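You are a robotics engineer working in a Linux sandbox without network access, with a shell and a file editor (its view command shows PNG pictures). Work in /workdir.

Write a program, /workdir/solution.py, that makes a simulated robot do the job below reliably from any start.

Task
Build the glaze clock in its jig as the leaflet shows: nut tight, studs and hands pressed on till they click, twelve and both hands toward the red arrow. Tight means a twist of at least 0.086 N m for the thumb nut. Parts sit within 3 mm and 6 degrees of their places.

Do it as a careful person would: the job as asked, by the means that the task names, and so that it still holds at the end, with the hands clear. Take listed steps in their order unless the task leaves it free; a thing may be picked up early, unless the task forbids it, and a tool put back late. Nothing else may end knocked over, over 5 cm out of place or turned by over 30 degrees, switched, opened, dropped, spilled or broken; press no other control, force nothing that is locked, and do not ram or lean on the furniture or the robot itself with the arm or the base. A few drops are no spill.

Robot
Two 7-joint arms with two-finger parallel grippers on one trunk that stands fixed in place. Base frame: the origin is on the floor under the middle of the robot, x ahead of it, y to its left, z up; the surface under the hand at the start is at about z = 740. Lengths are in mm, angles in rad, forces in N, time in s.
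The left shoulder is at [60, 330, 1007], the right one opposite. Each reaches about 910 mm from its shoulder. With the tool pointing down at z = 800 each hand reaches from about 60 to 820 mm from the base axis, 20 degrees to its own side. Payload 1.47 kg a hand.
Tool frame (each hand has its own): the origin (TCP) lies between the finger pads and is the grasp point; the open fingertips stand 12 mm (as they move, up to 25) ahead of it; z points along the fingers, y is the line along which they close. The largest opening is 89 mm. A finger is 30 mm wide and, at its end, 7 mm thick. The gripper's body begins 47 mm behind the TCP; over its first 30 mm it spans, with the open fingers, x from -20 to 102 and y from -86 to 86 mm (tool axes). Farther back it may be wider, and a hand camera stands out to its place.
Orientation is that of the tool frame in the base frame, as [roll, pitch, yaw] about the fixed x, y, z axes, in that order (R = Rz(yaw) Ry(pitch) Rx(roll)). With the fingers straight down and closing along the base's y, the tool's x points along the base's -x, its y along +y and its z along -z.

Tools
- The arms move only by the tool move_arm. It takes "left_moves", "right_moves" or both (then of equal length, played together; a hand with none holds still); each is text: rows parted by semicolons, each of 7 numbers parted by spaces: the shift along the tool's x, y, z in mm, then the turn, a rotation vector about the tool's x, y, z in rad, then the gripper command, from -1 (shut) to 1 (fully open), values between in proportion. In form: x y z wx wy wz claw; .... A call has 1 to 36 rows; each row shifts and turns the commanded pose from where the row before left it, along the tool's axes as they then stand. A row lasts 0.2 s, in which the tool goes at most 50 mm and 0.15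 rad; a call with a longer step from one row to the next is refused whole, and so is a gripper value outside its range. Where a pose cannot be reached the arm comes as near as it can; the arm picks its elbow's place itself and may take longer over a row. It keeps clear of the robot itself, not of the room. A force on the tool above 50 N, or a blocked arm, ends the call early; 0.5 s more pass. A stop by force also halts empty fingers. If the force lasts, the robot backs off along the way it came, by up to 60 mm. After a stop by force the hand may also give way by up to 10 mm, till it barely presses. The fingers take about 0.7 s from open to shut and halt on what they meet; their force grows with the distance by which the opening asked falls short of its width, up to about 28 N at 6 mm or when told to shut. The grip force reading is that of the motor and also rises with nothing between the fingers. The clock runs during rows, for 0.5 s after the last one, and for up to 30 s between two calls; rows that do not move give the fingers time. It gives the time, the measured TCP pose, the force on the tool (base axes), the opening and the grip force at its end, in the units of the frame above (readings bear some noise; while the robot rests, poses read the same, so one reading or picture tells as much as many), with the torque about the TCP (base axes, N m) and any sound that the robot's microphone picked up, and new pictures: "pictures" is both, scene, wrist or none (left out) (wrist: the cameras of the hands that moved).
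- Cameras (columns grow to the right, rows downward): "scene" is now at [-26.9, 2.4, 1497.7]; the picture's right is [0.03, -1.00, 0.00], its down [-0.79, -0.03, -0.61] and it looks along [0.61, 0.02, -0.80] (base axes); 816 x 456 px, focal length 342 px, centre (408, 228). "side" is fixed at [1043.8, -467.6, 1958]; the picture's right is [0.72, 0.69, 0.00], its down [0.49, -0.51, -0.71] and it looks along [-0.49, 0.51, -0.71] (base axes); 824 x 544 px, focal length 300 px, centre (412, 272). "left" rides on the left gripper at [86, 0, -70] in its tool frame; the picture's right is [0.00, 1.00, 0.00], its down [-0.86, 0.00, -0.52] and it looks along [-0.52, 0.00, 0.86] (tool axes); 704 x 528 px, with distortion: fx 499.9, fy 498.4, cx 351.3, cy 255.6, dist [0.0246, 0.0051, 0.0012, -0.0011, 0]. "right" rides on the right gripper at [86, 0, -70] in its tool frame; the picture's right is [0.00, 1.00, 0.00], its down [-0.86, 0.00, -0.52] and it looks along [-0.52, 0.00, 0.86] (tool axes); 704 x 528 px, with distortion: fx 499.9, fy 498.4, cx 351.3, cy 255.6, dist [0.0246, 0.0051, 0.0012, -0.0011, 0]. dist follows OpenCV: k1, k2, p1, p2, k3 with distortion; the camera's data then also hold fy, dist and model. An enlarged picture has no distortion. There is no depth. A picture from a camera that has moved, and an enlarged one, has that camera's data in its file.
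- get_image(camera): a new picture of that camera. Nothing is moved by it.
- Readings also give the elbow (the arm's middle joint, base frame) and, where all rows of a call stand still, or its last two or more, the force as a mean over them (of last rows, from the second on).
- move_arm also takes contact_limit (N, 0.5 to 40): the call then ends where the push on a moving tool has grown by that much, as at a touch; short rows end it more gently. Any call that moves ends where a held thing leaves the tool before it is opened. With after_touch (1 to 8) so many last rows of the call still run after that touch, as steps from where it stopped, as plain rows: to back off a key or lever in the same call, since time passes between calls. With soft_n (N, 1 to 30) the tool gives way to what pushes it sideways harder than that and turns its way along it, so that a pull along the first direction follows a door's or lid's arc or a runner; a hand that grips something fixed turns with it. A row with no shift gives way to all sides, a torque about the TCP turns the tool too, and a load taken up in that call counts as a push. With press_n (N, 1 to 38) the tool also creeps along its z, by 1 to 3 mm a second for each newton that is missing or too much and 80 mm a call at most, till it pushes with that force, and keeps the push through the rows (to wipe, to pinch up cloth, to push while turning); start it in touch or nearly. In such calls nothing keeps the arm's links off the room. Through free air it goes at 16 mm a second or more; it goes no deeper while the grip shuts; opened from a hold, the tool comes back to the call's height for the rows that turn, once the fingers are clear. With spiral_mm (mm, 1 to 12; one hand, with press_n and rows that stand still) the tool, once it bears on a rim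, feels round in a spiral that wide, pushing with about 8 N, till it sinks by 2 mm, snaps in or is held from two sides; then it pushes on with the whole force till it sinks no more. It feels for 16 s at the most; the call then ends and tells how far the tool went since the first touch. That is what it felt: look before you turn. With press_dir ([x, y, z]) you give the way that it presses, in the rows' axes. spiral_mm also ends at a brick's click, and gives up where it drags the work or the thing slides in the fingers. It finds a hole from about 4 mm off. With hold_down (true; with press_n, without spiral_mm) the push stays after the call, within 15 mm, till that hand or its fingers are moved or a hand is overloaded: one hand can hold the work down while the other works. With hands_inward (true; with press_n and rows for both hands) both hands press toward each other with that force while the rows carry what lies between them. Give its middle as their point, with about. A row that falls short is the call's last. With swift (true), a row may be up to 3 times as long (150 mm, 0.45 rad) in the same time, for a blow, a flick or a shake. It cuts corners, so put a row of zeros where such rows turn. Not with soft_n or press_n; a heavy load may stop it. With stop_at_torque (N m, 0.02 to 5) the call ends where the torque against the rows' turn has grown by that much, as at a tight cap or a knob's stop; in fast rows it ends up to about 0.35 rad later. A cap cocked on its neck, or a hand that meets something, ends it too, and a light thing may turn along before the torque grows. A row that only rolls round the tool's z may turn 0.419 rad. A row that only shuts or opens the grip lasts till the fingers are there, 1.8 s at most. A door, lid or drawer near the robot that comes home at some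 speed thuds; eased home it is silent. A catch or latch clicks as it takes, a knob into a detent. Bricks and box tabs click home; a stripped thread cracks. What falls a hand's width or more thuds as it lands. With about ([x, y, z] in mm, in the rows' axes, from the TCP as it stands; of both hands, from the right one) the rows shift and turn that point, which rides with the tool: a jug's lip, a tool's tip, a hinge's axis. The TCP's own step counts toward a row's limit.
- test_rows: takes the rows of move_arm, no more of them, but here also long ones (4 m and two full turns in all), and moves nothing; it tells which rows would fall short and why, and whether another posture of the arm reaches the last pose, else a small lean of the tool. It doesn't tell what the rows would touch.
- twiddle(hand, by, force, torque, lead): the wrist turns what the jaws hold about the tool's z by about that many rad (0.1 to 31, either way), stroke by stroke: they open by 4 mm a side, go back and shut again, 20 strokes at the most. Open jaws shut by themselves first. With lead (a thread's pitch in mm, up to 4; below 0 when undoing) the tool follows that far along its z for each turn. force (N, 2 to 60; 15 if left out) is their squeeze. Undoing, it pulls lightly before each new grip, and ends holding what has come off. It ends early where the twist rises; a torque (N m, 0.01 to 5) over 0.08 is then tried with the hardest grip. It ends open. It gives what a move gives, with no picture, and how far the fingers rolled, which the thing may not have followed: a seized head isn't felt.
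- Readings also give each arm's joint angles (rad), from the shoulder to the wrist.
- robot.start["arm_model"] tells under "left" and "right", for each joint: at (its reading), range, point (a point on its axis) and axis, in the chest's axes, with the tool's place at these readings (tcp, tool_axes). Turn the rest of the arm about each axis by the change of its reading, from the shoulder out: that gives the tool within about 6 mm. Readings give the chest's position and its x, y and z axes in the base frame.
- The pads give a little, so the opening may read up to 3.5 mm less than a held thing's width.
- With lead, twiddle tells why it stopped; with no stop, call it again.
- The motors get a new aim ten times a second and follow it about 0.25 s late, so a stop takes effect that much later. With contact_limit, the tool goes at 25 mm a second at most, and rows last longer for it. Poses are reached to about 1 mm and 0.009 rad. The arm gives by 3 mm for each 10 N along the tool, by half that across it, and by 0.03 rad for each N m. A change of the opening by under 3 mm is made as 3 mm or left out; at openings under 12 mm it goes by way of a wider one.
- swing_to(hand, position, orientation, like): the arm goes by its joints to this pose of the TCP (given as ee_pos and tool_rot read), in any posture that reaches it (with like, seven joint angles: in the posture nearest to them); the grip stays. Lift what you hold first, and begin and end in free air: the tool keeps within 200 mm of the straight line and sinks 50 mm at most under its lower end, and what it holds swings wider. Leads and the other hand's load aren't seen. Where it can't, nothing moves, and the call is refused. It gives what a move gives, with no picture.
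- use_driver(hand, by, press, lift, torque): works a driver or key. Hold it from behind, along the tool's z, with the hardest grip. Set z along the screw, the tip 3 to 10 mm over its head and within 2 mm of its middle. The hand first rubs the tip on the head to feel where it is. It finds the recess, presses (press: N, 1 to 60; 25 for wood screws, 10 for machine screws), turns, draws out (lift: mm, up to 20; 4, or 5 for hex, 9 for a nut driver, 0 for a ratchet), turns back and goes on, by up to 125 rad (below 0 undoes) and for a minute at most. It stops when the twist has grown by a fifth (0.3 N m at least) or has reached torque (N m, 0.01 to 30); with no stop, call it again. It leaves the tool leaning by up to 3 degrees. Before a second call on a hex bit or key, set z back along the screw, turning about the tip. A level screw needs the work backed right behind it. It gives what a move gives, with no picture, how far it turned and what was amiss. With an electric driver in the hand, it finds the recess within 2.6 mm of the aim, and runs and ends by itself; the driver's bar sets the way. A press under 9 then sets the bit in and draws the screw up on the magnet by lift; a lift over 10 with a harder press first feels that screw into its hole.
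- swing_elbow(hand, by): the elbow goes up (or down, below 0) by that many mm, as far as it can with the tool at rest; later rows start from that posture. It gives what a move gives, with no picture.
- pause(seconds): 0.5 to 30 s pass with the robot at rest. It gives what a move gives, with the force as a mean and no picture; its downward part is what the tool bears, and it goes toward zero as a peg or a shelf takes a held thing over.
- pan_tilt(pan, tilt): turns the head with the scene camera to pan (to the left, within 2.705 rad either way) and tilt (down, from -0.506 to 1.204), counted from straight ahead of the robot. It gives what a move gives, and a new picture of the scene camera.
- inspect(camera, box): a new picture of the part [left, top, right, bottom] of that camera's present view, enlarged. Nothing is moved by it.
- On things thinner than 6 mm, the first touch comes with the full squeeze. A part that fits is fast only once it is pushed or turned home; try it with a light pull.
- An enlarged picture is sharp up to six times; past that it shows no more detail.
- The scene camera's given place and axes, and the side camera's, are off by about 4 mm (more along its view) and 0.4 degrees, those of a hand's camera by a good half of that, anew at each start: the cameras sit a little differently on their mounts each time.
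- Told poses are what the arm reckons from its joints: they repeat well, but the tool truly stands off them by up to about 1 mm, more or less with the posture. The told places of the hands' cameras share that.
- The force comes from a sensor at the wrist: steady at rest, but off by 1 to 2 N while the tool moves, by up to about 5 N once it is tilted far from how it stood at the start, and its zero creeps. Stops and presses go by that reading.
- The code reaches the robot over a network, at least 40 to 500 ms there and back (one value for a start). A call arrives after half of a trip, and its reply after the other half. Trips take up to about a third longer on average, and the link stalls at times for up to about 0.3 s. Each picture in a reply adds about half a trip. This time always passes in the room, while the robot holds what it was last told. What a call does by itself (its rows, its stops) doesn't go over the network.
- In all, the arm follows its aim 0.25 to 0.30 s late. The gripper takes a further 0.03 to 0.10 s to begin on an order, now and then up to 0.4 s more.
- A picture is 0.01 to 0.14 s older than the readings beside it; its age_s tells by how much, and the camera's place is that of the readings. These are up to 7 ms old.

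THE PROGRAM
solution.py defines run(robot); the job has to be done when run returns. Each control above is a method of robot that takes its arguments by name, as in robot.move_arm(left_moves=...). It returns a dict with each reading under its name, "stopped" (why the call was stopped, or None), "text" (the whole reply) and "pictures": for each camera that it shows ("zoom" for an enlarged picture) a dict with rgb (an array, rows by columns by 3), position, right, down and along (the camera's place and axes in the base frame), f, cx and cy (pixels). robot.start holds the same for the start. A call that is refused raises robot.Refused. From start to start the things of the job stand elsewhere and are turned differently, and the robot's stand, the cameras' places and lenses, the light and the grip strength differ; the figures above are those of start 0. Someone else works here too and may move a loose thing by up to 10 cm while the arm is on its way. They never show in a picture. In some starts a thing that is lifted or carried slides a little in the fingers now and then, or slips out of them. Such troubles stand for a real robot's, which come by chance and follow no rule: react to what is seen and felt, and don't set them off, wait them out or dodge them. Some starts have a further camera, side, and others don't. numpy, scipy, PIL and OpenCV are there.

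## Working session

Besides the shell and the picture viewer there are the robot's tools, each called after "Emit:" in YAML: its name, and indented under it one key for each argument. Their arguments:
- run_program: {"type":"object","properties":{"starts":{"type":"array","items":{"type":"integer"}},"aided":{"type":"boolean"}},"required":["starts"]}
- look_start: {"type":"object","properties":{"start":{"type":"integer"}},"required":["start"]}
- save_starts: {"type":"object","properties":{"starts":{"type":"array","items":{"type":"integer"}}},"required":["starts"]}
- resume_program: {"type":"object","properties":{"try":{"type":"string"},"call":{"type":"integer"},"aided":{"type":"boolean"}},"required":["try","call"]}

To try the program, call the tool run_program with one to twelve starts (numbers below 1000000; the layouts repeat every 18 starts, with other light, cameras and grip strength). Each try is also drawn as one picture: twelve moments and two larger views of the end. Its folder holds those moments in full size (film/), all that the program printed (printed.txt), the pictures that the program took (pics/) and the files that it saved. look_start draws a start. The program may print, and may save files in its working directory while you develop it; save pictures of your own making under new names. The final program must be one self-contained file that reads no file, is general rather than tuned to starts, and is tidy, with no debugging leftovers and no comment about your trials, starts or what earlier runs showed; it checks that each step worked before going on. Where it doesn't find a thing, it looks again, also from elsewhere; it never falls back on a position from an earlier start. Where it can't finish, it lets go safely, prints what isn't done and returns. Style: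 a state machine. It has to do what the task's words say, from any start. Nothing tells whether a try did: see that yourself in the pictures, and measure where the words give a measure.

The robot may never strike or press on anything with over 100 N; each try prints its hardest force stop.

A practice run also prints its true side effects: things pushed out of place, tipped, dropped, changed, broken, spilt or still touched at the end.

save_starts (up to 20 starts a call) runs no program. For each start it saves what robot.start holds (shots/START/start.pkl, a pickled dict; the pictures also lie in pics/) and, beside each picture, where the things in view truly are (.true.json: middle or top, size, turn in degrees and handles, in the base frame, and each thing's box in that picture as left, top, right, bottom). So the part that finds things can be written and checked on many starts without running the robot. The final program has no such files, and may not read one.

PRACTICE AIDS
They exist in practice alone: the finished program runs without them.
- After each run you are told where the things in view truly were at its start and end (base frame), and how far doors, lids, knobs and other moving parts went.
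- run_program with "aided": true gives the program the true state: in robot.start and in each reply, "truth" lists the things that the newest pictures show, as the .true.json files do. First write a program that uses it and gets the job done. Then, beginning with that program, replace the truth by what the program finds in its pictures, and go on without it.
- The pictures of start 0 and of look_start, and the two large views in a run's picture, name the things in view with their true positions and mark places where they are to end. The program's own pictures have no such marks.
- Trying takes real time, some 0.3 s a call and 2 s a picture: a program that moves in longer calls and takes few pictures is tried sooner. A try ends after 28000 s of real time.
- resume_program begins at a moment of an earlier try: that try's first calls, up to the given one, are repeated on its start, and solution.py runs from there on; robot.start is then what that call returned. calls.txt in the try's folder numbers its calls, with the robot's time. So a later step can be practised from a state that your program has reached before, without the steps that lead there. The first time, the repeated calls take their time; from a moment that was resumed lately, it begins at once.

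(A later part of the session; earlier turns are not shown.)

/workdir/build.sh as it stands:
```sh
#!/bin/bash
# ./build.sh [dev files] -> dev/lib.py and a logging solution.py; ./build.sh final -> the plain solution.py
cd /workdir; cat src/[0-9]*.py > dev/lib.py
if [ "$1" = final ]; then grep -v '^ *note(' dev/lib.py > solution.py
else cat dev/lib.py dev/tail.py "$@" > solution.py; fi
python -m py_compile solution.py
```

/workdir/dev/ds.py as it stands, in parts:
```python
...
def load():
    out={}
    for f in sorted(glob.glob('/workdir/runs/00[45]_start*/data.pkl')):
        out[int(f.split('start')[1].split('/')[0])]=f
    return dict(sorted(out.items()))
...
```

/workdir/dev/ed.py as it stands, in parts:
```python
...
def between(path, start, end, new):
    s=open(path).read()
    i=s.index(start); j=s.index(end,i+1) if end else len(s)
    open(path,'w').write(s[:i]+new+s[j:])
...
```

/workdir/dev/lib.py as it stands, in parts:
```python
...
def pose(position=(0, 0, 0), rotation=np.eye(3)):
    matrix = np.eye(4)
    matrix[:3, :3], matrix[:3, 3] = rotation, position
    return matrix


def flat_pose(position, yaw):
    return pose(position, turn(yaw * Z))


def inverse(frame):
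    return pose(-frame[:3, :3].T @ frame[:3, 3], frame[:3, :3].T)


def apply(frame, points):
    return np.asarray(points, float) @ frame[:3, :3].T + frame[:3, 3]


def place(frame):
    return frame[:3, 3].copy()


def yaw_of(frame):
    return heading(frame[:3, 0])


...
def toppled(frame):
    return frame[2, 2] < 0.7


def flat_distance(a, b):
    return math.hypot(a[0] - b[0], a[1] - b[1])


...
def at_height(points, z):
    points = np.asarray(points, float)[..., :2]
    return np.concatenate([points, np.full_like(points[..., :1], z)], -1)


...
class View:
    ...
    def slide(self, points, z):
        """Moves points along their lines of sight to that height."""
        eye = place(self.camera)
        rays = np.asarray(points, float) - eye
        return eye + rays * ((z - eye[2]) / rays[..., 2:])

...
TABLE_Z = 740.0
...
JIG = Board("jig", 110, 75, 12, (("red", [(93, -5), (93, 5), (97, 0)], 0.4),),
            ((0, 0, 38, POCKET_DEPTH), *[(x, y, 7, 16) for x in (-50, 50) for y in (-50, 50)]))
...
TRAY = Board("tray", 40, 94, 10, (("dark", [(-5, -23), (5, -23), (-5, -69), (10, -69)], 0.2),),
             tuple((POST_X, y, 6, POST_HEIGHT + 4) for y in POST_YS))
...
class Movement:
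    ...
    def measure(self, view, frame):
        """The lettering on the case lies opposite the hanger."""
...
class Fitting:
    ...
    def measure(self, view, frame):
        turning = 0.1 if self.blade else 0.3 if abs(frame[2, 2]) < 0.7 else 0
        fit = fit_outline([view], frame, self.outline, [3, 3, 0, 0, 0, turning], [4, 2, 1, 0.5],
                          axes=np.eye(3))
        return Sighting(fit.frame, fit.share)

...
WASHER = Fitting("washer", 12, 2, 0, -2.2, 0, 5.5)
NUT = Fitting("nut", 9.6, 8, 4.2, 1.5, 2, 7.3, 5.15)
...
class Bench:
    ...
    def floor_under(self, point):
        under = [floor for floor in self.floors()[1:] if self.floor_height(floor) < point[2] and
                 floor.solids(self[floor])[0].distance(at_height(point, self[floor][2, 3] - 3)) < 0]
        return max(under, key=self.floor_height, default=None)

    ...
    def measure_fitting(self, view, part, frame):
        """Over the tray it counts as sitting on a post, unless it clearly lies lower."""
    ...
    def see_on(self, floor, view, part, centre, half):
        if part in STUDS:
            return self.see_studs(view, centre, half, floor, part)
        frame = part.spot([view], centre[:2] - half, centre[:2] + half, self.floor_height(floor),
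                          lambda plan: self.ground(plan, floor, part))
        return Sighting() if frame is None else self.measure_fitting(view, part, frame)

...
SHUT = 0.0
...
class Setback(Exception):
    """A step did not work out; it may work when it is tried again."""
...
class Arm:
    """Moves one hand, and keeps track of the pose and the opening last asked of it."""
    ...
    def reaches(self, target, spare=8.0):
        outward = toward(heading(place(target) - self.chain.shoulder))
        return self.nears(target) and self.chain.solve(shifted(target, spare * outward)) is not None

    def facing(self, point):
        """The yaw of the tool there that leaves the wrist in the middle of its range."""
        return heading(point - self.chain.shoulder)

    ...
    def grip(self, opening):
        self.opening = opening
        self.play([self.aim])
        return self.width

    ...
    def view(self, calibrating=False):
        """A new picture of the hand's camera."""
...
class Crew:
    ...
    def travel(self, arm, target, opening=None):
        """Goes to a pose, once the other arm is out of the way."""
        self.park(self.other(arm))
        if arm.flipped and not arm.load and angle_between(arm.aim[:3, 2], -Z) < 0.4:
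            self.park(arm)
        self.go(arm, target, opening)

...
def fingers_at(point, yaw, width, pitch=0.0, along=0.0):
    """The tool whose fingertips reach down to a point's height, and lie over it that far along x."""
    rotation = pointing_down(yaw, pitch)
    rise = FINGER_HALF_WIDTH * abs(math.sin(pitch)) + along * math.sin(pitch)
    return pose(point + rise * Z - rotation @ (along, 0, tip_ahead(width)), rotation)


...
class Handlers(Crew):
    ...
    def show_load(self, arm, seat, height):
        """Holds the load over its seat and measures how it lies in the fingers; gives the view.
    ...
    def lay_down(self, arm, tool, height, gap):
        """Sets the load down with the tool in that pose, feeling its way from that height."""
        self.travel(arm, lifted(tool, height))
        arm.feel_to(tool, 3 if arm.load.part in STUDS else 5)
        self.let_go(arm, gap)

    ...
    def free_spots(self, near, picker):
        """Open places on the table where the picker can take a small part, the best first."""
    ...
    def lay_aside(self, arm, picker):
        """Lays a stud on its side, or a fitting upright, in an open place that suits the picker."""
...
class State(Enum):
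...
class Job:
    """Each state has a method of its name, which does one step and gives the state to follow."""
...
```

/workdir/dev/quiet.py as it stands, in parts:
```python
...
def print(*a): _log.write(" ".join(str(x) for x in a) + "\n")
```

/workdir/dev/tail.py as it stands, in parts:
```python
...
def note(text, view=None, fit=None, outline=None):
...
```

```bash
cd /workdir && cat dev/x_hands.py dev/tail.py dev/ed.py dev/sum.py; cat /tmp/t4.py
```

```text
import random
SETBACKS_FOR_A_PART, STEPS_FOR_A_PART = 9, 60
def _x_next(self):
    if not hasattr(self, "todo"):
        self.rng = rng = random.Random(int(self.robot.start["pictures"]["scene"]["rgb"].sum()))
        self.todo = [(h, k) for h in rng.sample(HANDS, 2) for k in ("droop", "side", "drop", "back")]
        self.kind = None
    if self.kind is None:
        if not self.todo: return State.FINISH
        self.part, self.kind = self.todo.pop(0)
        self.steps.clear(); self.setbacks.clear(); self.crew.failed_grips = []
        self.armed = True
    self.placing, self.searched = None, False
    return State.LOCATE
_take = Job.take_fitting
def _x_take(self):
    if not (self.armed and self.kind == "droop"):
        return _take(self)
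    self.armed = False
    crew, part, rng = self.crew, self.part, self.rng
    frame = self.bench[part]; arm = crew.nearest_first(place(frame))[0]
    s, p = rng.uniform(0.5, 0.85), rng.choice((0, rng.uniform(-0.8, 0.8)))
    p *= s > 0.7
    note(f"!! ## droop {part.name} {s:.2f} spin {p:.2f}")
    good = fingers_at(place(frame) + 1.5 * Z, yaw_of(frame), 13)
    hub = apply(frame, (part.height / 2 + 1) * Z)
    R = pointing_down(yaw_of(frame) + p, s)
    tool = pose(hub - R @ (0, 0, tip_ahead(13) - 3), R)
    crew.travel(arm, lifted(tool, 40), 22); arm.feel_to(tool); arm.grip(SHUT)
    arm.move(lifted(tool, 40)); self.bench.frames.pop(part)
    arm.move(lifted(good, 90))
    arm.load = Load(part, inverse(good) @ frame, frame, 13)
    self.placing = Placing(arm, frame)
    return State.SET_ON
def _x_set_on(self):
    crew, part, arm, rng = self.crew, self.part, self.placing.arm, self.rng
    seat = flat_pose(place(self.bench[JIG]) + 42 * Z, yaw_of(self.placing.seat) if self.armed is None else yaw_of(self.bench[JIG]))
    crew.show_load(arm, seat, 20)
    if not self.armed:
        note(f"!! ## OK {part.name} after {self.kind}; steps {self.steps[part]}")
        crew.lay_aside(arm, self.placer); self.kind = None
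        return State.NEXT_PART
    self.armed = False
    spot = crew.free_spots(place(arm.load.source), arm)[rng.randrange(20)]
    tool = fingers_at(at_height(spot, TABLE_Z + rng.uniform(30, 70)), arm.facing(spot) + rng.uniform(-1, 1), 13)
    if self.kind == "side":
        tool = fingers_at(at_height(spot, TABLE_Z + 35), arm.facing(spot) + rng.uniform(-1, 1), 13) @ pose(25 * Z) @ pose((0, 0, 0), turn(rng.choice((-1, 1)) * 0.85 * X)) @ pose(-25 * Z)
    if self.kind == "back":
        tool = fingers_at(at_height(spot, TABLE_Z + 70), arm.facing(spot) + rng.uniform(-1, 1), 13, 1.2)
    if not arm.reaches(tool):
        tool = fingers_at(at_height(spot, TABLE_Z + 70), arm.facing(spot), 13, 0.6)
    crew.travel(arm, tool)
    note(f"!! ## {self.kind} {part.name} at {np.round(spot)}")
    arm.grip(60); arm.grip(SHUT)
    raise Setback("dropped on purpose")
Job.next_part, Job.take_fitting, Job.set_on = _x_next, _x_take, _x_set_on


# ---- development only ----
import traceback, pickle, time as _time
_log = open("log.txt", "w", buffering=1)
_count = [0]
def note(text, view=None, fit=None, outline=None):
    if view is not None:
        frame = fit.frame if isinstance(fit, Fit) else fit
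        views = view
        im = view.rgb.copy()
        if frame is not None and outline is not None:
            pts = outline(apply(inverse(frame), place(view.camera)))[0]
            px = view.project(apply(frame, pts))
            for p, ok in zip(px, view.shows(px)):
                cv2.circle(im, (int(p[0]), int(p[1])), 0, (255, 0, 255) if ok else (0, 255, 255), -1)
        _count[0] += 1
        name = "n%03d_%s" % (_count[0], text.replace(" ", "_")[:30])
        cv2.imwrite(name + ".jpg", im[..., ::-1], [cv2.IMWRITE_JPEG_QUALITY, 92])
        with open(name + ".pkl", "wb") as f:
            pickle.dump(dict(png=cv2.imencode(".jpg", view.rgb, [cv2.IMWRITE_JPEG_QUALITY, 98, cv2.IMWRITE_JPEG_SAMPLING_FACTOR, cv2.IMWRITE_JPEG_SAMPLING_FACTOR_444])[1], clear=cv2.imencode(".png", view.clear)[1], camera=view.camera, gain=view.gain, focal=view.focal, centre=view.centre, lens=view.lens, frame=frame), f)
        text = name + (" share %.2f/%d" % (fit.share, fit.seen) if isinstance(fit, Fit) else "") + (" at %s" % np.round(place(frame), 1) if frame is not None else "")
    _log.write(text + "\n")
_call = Arm.call
_READ = ("time_s", "left_", "right_", "chest", "head pan", "left joints", "right joints", "stops so far")
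def _logged(self, control, **a):
    r = _call(self, control, **a)
    if control not in ("get_image", "inspect"):
        s = self.side
        extra = " | ".join(l for l in r["text"].split("\n") if l and not l.startswith(_READ))
        opts = {k: v for k, v in a.items() if not k.endswith("_moves") and k not in ("hand", "position", "orientation", "like", "press_dir")}
        n = a[s + "_moves"].count(";") + 1 if s + "_moves" in a else ""
        _log.write(f"   {r['time_s']:.1f} {s[0]} {control[:4]}{n} {opts or ''} p{r[s + '_ee_pos']} w{r[s + '_width']} F{r[s + '_ft_force']} q{[round(r[s + '_joint angles'][i], 1) for i in (2, 4, 5)]} e{self.elbow_aside:.0f} {extra}\n")
    return r
Arm.call = _logged
_run = run
def run(robot):
    try:
        _run(robot)
    except Exception:
        note(traceback.format_exc()); print("crashed")
def sub(path, old, new, count=1):
    s=open(path).read()
    assert s.count(old)>=1, (path, old)
    assert count!=1 or s.count(old)==1, (path, old, s.count(old))
    open(path,'w').write(s.replace(old,new))
def between(path, start, end, new):
    s=open(path).read()
    i=s.index(start); j=s.index(end,i+1) if end else len(s)
    open(path,'w').write(s[:i]+new+s[j:])
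A='src/60_arm.py'; C='src/70_crew.py'; H='src/75_handling.py'; J='src/80_job.py'; P='src/40_parts.py'; B='src/50_bench.py'
"""Short digest of run logs: python dev/sum.py 009"""
import sys, glob, re
for d in sorted(glob.glob(f'/workdir/runs/{sys.argv[1]}_*')):
    L=open(d+'/log.txt').read().split('\n'); state=''; out=[]; t=''
    states=[l for l in L if l.startswith('== ')]
    for i,l in enumerate(L):
        if l.startswith('== '): state=l[3:]
        m=re.match(r'\s+(\d+\.\d) [lr] ',l)
        if m: t=m.group(1)
        if l.startswith('!!'): out.append(f'  L{i+1} t{t} {state}: {l[3:110]}')
        if l.startswith('== ') and l.split()[1] in ('SEARCH','PUSH_HOME','TURN_FACE'): out.append(f'  L{i+1} t{t} {state}')
        if 'Traceback' in l or 'Error' in l: out.append(f'  L{i+1} {l[:150]}')
        if 'heard' in l and 'snap' not in l: out.append(f'  L{i+1} t{t} {state}: {l[l.index("heard"):][:60]}')
        if 'left the' in l and not l.startswith('!!'): out.append(f'  L{i+1} t{t} {state}: {l[-90:]}')
    yaws=[float(l.split()[-1]) for l in L if 'face shift' in l]
    rubs=sum("'press_n': 5" in l for l in L)
    fin=[l.strip()[4:] for l in L if l.strip().startswith('yaw ')]
    print(d[14:], f't={t} shifts={sum("TAKE_STUD" in s for s in states)-sum("HAND_OVER" in s for s in states)} rubs={rubs} faceyaw={yaws[:1]}..{yaws[-1:]} hands={fin}')
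    print('\n'.join(out[:int(sys.argv[2]) if len(sys.argv)>2 else 14])) if out else None
import sys,glob; sys.path.insert(0,'/workdir/dev')
from nv import *
ims=[]
for f in sorted(glob.glob('/workdir/runs/013_*/n*located_nut.pkl')+glob.glob('/workdir/runs/031_start89/n*located_nut.pkl')):
    v,fr=nview(f)
    if fr[2,3]==758 or abs(fr[2,3]-758)<1: continue
    c=place(fr)
    new=NUT.spot([v],c[:2]-30,c[:2]+30,fr[2,3],lambda plan: True)
    print(f[14:], None if new is None else (np.round(new[2,2],2), round(NUT.measure(v,new).merit,2)))
    im=crop(v,new if new is not None else fr,NUT.outline,50,2); ims.append(im)
sheet(ims,6)
```

```bash
cd /workdir && python - <<'E'
import sys; sys.path.insert(0,'dev')
from ed import *
between(B,'    def measure_fitting(self','    def see_on(self','''    def measure_fitting(self, view, part, frame):
        """Over the tray it counts as sitting on a post, unless it clearly lies lower or elsewhere."""
        seen = part.measure(view, frame)
        if self.floor_under(place(frame) + Z) is not TRAY:
            return seen
        post, half = self.post(part), part.height / 2 * Z
        middle = view.slide(apply(frame, half), apply(post, half)[2])
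        on_post = part.measure(view, flat_pose(middle - half, yaw_of(frame)))
        likely = not toppled(frame) or flat_distance(place(on_post.frame), place(post)) < 4
        return on_post if likely and on_post.merit > seen.merit - 0.15 else seen

''')
E
cat dev/inject.py dev/inj_a.py; ls shots/0/pics; python -c "
import json;d=json.load(open('shots/0/pics/000_scene.true.json'))
for t in (d if isinstance(d,list) else d.get('things',d)):
    if 'nut' in str(t) or 'washer' in str(t): print(t)
"; grep -n "def toppled" -A4 src/*.py; grep -n "def yaw_of" -A4 src/*.py
```

```text
# ---- development only: lets go of parts on the way, to practise the recovery ----
import random
_plan = {}
_play = Arm.play
def _dropping(self, poses, **options):
    load = self.load
    key = load and (load.part.name, self.side if load.part in STUDS else "")
    if load and not options and self.opening == SHUT and key in _plan:
        if _plan[key] < len(poses):
            k = _plan.pop(key)
            if k:
                _play(self, poses[:k])
            note(f"!! ## dropping {key} at {np.round(place(self.tool @ load.held))}")
            self.opening = load.width + 14
            _play(self, [self.aim])
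            self.opening = SHUT
            reply = _play(self, [self.aim])
            reply["stopped"] = "stopped: the held thing left the tool"
            return reply
        _plan[key] -= len(poses)
    return _play(self, poses, **options)
Arm.play = _dropping
_run2 = run
def run(robot):
    rng = random.Random(int(robot.start["pictures"]["scene"]["rgb"].sum()))
    make_plan(rng)
    _run2(robot)
def make_plan(rng):
    _plan.update({("movement", ""): rng.randint(1, 16), ("face", ""): rng.randint(1, 40), ("washer", ""): rng.randint(1, 16), ("nut", ""): rng.randint(1, 16)})
LEAFLET_ORDER = LEAFLET_ORDER[:4]
000_left.json
000_left.png
000_left.true.json
000_right.json
000_right.png
000_right.true.json
000_scene.json
000_scene.png
000_scene.true.json
000_side.json
000_side.png
000_side.true.json
{'name': 'brass washer', 'centre': [530.0, -213.0, 759.0], 'size': [24.0, 24.0, 2.0], 'yaw': -95.0, 'tilt': 0, 'foot_top_z': [758.0, 760.0], 'box': [490, 228, 500, 236]}
{'name': 'thumb nut', 'centre': [526.0, -259.0, 762.0], 'size': [19.0, 19.0, 8.0], 'yaw': -95.0, 'tilt': 0, 'foot_top_z': [758.0, 766.0], 'box': [509, 229, 517, 236]}
src/10_geometry.py:82:def toppled(frame):
src/10_geometry.py-83-    return frame[2, 2] < 0.7
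src/10_geometry.py-84-
src/10_geometry.py-85-
src/10_geometry.py-86-def flat_distance(a, b):
--
src/75_handling.py:77:def toppled_grips(arms, fitting, frame, floor):
src/75_handling.py-78-    """A fallen fitting by its hub; best at the edge that the tool can be tipped over, to right it."""
src/75_handling.py-79-    width, hub = 2 * fitting.radius, apply(frame, (BLADE_HEIGHT + 1.5) * Z)
src/75_handling.py-80-    if frame[2, 2] > -0.7:
src/75_handling.py-81-        stances = [(0, heading(frame[:3, 2]), 0, -FINGER_HALF_WIDTH),
src/10_geometry.py:66:def yaw_of(frame):
src/10_geometry.py-67-    return heading(frame[:3, 0])
src/10_geometry.py-68-
src/10_geometry.py-69-
src/10_geometry.py-70-def shifted(frame, by):
```

```bash
cd /workdir && cat > dev/x_fit.py <<'E'

import random
SETBACKS_FOR_A_PART, STEPS_FOR_A_PART = 9, 60
_truth = {}
_c2 = Arm.call
def _t_call(self, control, **a):
    r = _c2(self, control, **a)
    for t in r.get("truth") or []:
        _truth[t["name"]] = t
    return r
Arm.call = _t_call
def _tell(part):
    t = _truth.get({"nut": "thumb nut", "washer": "brass washer"}[part.name], {})
    return f"truth {t.get('centre')} tilt {t.get('tilt')}"
def _x_next(self):
    if not hasattr(self, "todo"):
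        self.rng = rng = random.Random(int(self.robot.start["pictures"]["scene"]["rgb"].sum()))
        self.todo = [(NUT, k) for k in ("back", "side", "drop", "back")] + [(WASHER, "drop")] * 3
        self.kind = None
    if self.kind is None:
        if not self.todo: return State.FINISH
        self.part, self.kind = self.todo.pop(0)
        self.steps.clear(); self.setbacks.clear(); self.crew.failed_grips = []
        self.armed = True
    self.placing, self.searched = None, False
    return State.LOCATE
_take = Job.take_fitting
def _x_take(self):
    f = self.bench[self.part]
    note(f"!! ## take {self.part.name} seen {np.round(apply(f, self.part.height / 2 * Z))} tilt {math.degrees(math.acos(np.clip(f[2, 2], -1, 1))):.0f}; {_tell(self.part)}")
    return _take(self)
def _x_set_on(self):
    crew, part, arm, rng = self.crew, self.part, self.placing.arm, self.rng
    seat = flat_pose(place(self.bench[JIG]) + 42 * Z, yaw_of(self.placing.seat))
    crew.show_load(arm, seat, 20)
    if not self.armed:
        note(f"!! ## OK {part.name} after {self.kind}; steps {self.steps[part]}; {_tell(part)}")
        if part is WASHER:
            post = pose(place(self.bench.post(part)), seat[:3, :3])
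            crew.lay_down(arm, post @ inverse(arm.load.held), 20, 12)
        else:
            crew.lay_aside(arm, self.placer)
        self.kind = None
        return State.NEXT_PART
    self.armed = False
    spot = crew.free_spots(place(arm.load.source), arm)[rng.randrange(20)]
    tool = fingers_at(at_height(spot, TABLE_Z + rng.uniform(30, 70)), arm.facing(spot) + rng.uniform(-1, 1), 13)
    if self.kind == "side":
        tool = fingers_at(at_height(spot, TABLE_Z + 15), arm.facing(spot) + rng.uniform(-1, 1), 13, 1.1)
    if self.kind == "back":
        tool = fingers_at(at_height(spot, TABLE_Z + 70), arm.facing(spot) + rng.uniform(-1, 1), 13, 1.4)
    if not arm.reaches(tool):
        tool = fingers_at(at_height(spot, TABLE_Z + 70), arm.facing(spot), 13, 0.9)
    crew.travel(arm, tool)
    note(f"!! ## {self.kind} {part.name} at {np.round(spot)}")
    arm.grip(60); arm.grip(SHUT)
    raise Setback("dropped on purpose")
Job.next_part, Job.take_fitting, Job.set_on = _x_next, _x_take, _x_set_on
E
./build.sh dev/x_fit.py
```

```text
(no output)
```

Emit:
run_program:
  starts: [18,19,20,21]
  aided: true

```text
start 18: the program ran to its end; ended at 864 s after 509 calls; force stops 0; side effects: none; picture: runs/033_start18/film.png
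truly, at the start (base frame, mm): clock movement middle [555.0, 107.0, 765.0], turned -121.0 degrees; clock face middle [586.0, 340.0, 750.0], turned 55.0 degrees; brass washer middle [530.0, -213.0, 759.0], turned -95.0 degrees; thumb nut middle [526.0, -259.0, 762.0], turned -95.0 degrees; hour stud middle [678.0, 97.0, 748.0], turned -52.0 degrees; hour stud middle [735.0, -367.0, 748.0], turned -39.0 degrees; hour stud middle [738.0, -327.0, 748.0], turned -161.0 degrees; hour stud middle [684.0, -369.0, 748.0], turned -144.0 degrees; hour stud middle [468.0, 98.0, 748.0], turned -19.0 degrees; hour stud middle [570.0, -415.0, 748.0], turned 82.0 degrees; hour stud middle [648.0, -429.0, 748.0], turned -56.0 degrees; hour stud middle [546.0, -136.0, 748.0], turned -74.0 degrees; hour stud middle [493.0, -29.0, 748.0], turned 150.0 degrees; hour stud middle [405.0, -320.0, 748.0], turned 147.0 degrees; hour stud middle [771.0, -129.0, 748.0], turned 87.0 degrees; hour stud middle [524.0, -107.0, 748.0], turned 59.0 degrees
truly, at the end (base frame, mm): clock movement middle [555.0, 107.0, 765.0], turned -121.0 degrees; clock face middle [588.0, 340.0, 750.0], turned 54.0 degrees; thumb nut middle [448.0, -131.0, 744.0], turned -173.0 degrees; hour stud middle [678.0, 97.0, 748.0], turned -52.0 degrees; hour stud middle [735.0, -367.0, 748.0], turned -39.0 degrees; hour stud middle [738.0, -327.0, 748.0], turned -161.0 degrees; hour stud middle [684.0, -369.0, 748.0], turned -144.0 degrees; hour stud middle [468.0, 98.0, 748.0], turned -19.0 degrees; hour stud middle [570.0, -415.0, 748.0], turned 82.0 degrees; hour stud middle [648.0, -429.0, 748.0], turned -56.0 degrees; hour stud middle [546.0, -136.0, 748.0], turned -74.0 degrees; hour stud middle [493.0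, -29.0, 748.0], turned 150.0 degrees; hour stud middle [405.0, -320.0, 748.0], turned 147.0 degrees; hour stud middle [771.0, -129.0, 748.0], turned 87.0 degrees; hour stud middle [524.0, -107.0, 748.0], turned 59.0 degrees; hour hand middle [536.0, -306.0, 762.0], turned -95.0 degrees
Not fitted: movement, face, washer, nut, red stud, orange stud, yellow stud, green stud, teal stud, blue stud, purple stud, pink stud, white stud, tan stud, brown stud, black stud, hour hand, minute hand; the fingers missed the washer.

start 19: the program ran to its end; ended at 900 s after 568 calls; force stops 0; side effects: none; picture: runs/033_start19/film.png
truly, at the start (base frame, mm): clock movement middle [508.0, 308.0, 765.0], turned -69.0 degrees; clock face middle [699.0, 441.0, 750.0], turned -73.0 degrees; brass washer middle [575.0, -73.0, 759.0], turned -92.0 degrees; thumb nut middle [573.0, -119.0, 762.0], turned -92.0 degrees; hour stud middle [592.0, -35.0, 748.0], turned -36.0 degrees; hour stud middle [721.0, -362.0, 748.0], turned -49.0 degrees; hour stud middle [640.0, -258.0, 748.0], turned 96.0 degrees; hour stud middle [675.0, 0.0, 748.0], turned 47.0 degrees; hour stud middle [522.0, -97.0, 748.0], turned -45.0 degrees; hour stud middle [792.0, 102.0, 748.0], turned 50.0 degrees; hour stud middle [512.0, 60.0, 748.0], turned -96.0 degrees; hour stud middle [623.0, 193.0, 751.0], turned -69.0 degrees; hour stud middle [814.0, 95.0, 748.0], turned -164.0 degrees; hour hand middle [584.0, -166.0, 762.0], turned -92.0 degrees; minute hand middle [590.0, -212.0, 764.0], turned -92.0 degrees
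truly, at the end (base frame, mm): clock movement middle [508.0, 308.0, 765.0], turned -69.0 degrees; clock face middle [699.0, 441.0, 750.0], turned -73.0 degrees; brass washer middle [576.0, -73.0, 759.0], turned 147.0 degrees; hour stud middle [592.0, -35.0, 748.0], turned -36.0 degrees; hour stud middle [811.0, -116.0, 748.0], turned 131.0 degrees; hour stud middle [721.0, -362.0, 748.0], turned -49.0 degrees; hour stud middle [640.0, -258.0, 748.0], turned 96.0 degrees; hour stud middle [675.0, 0.0, 748.0], turned 47.0 degrees; hour stud middle [522.0, -97.0, 748.0], turned -45.0 degrees; hour stud middle [692.0, -300.0, 748.0], turned 14.0 degrees; hour stud middle [512.0, 60.0, 748.0], turned -96.0 degrees; hour stud middle [759.0, -295.0, 748.0], turned -82.0 degrees; hour stud middle [623.0, 193.0, 751.0], turned -69.0 degrees; hour hand middle [585.0, -165.0, 762.0], turned -93.0 degrees; minute hand middle [591.0, -212.0, 762.0], turned -93.0 degrees
Not fitted: movement, face, washer, nut, red stud, orange stud, yellow stud, green stud, teal stud, blue stud, purple stud, pink stud, white stud, tan stud, brown stud, black stud, hour hand, minute hand; the fingers missed the washer.

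start 20: the program ran to its end; ended at 650 s after 453 calls; force stops 0; side effects: none; picture: runs/033_start20/film.png
truly, at the start (base frame, mm): clock movement middle [328.0, 127.0, 765.0], turned -12.0 degrees; clock face middle [506.0, 310.0, 750.0], turned 7.0 degrees; brass washer middle [353.0, -102.0, 759.0], turned -92.0 degrees; thumb nut middle [351.0, -148.0, 762.0], turned -92.0 degrees; hour stud middle [303.0, -156.0, 748.0], turned -15.0 degrees; hour stud middle [583.0, 50.0, 750.0], turned 22.0 degrees; hour stud middle [473.0, -37.0, 748.0], turned 60.0 degrees; hour stud middle [620.0, -294.0, 748.0], turned 94.0 degrees; hour stud middle [439.0, -71.0, 748.0], turned 27.0 degrees; hour stud middle [567.0, -234.0, 748.0], turned -124.0 degrees; hour stud middle [321.0, -38.0, 748.0], turned 4.0 degrees; hour stud middle [306.0, -183.0, 748.0], turned 39.0 degrees; hour stud middle [567.0, -78.0, 748.0], turned -141.0 degrees; hour stud middle [307.0, -371.0, 748.0], turned -86.0 degrees; hour stud middle [306.0, -80.0, 748.0], turned 91.0 degrees; hour stud middle [307.0, 34.0, 748.0], turned -110.0 degrees
truly, at the end (base frame, mm): clock movement middle [328.0, 127.0, 765.0], turned -12.0 degrees; clock face middle [506.0, 310.0, 750.0], turned 7.0 degrees; brass washer middle [358.0, -98.0, 760.0], turned 76.0 degrees; thumb nut middle [422.0, 194.0, 744.0], turned -76.0 degrees; hour stud middle [303.0, -156.0, 748.0], turned -15.0 degrees; hour stud middle [583.0, 50.0, 750.0], turned 22.0 degrees; hour stud middle [473.0, -37.0, 748.0], turned 60.0 degrees; hour stud middle [620.0, -294.0, 748.0], turned 94.0 degrees; hour stud middle [439.0, -71.0, 748.0], turned 27.0 degrees; hour stud middle [567.0, -234.0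, 748.0], turned -124.0 degrees; hour stud middle [321.0, -38.0, 748.0], turned 4.0 degrees; hour stud middle [306.0, -183.0, 748.0], turned 39.0 degrees; hour stud middle [567.0, -78.0, 748.0], turned -141.0 degrees; hour stud middle [307.0, -371.0, 748.0], turned -86.0 degrees; hour stud middle [306.0, -80.0, 748.0], turned 91.0 degrees; hour stud middle [307.0, 34.0, 748.0], turned -110.0 degrees
Not fitted: movement, face, washer, nut, red stud, orange stud, yellow stud, green stud, teal stud, blue stud, purple stud, pink stud, white stud, tan stud, brown stud, black stud, hour hand, minute hand; the washer does not show from near.

start 21: the program ran to its end; ended at 840 s after 533 calls; force stops 0; side effects: none; picture: runs/033_start21/film.png
truly, at the start (base frame, mm): clock movement middle [395.0, 215.0, 765.0], turned 12.0 degrees; clock face middle [582.0, 185.0, 750.0], turned -99.0 degrees; brass washer middle [475.0, -176.0, 759.0], turned -90.0 degrees; thumb nut middle [475.0, -222.0, 762.0], turned -90.0 degrees; hour stud middle [617.0, -452.0, 748.0], turned 44.0 degrees; hour stud middle [350.0, -374.0, 748.0], turned 147.0 degrees; hour stud middle [563.0, -379.0, 748.0], turned 60.0 degrees; hour stud middle [697.0, -3.0, 748.0], turned 139.0 degrees; hour stud middle [555.0, -208.0, 748.0], turned -145.0 degrees; hour stud middle [660.0, -429.0, 748.0], turned -28.0 degrees; hour stud middle [417.0, -364.0, 748.0], turned -26.0 degrees; hour stud middle [385.0, -179.0, 748.0], turned 17.0 degrees; hour stud middle [433.0, -124.0, 748.0], turned 137.0 degrees; hour stud middle [488.0, -110.0, 748.0], turned 24.0 degrees; hour stud middle [722.0, -252.0, 748.0], turned 106.0 degrees; hour stud middle [372.0, -106.0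, 748.0], turned -29.0 degrees
truly, at the end (base frame, mm): clock movement middle [395.0, 216.0, 765.0], turned 13.0 degrees; clock face middle [583.0, 185.0, 750.0], turned -99.0 degrees; brass washer middle [475.0, -181.0, 760.0], turned -142.0 degrees; thumb nut middle [411.0, 116.0, 744.0], turned 149.0 degrees; hour stud middle [617.0, -452.0, 748.0], turned 44.0 degrees; hour stud middle [350.0, -374.0, 748.0], turned 147.0 degrees; hour stud middle [563.0, -379.0, 748.0], turned 60.0 degrees; hour stud middle [555.0, -208.0, 748.0], turned -145.0 degrees; hour stud middle [660.0, -429.0, 748.0], turned -28.0 degrees; hour stud middle [417.0, -364.0, 748.0], turned -26.0 degrees; hour stud middle [385.0, -179.0, 748.0], turned 17.0 degrees; hour stud middle [433.0, -124.0, 748.0], turned 137.0 degrees; hour stud middle [488.0, -110.0, 748.0], turned 24.0 degrees; hour stud middle [722.0, -252.0, 748.0], turned 106.0 degrees; hour stud middle [372.0, -106.0, 748.0], turned -29.0 degrees; hour hand middle [489.0, -268.0, 762.0], turned -90.0 degrees
Not fitted: movement, face, washer, nut, red stud, orange stud, yellow stud, green stud, teal stud, blue stud, purple stud, pink stud, white stud, tan stud, brown stud, black stud, hour hand, minute hand; the washer does not show from near.
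```

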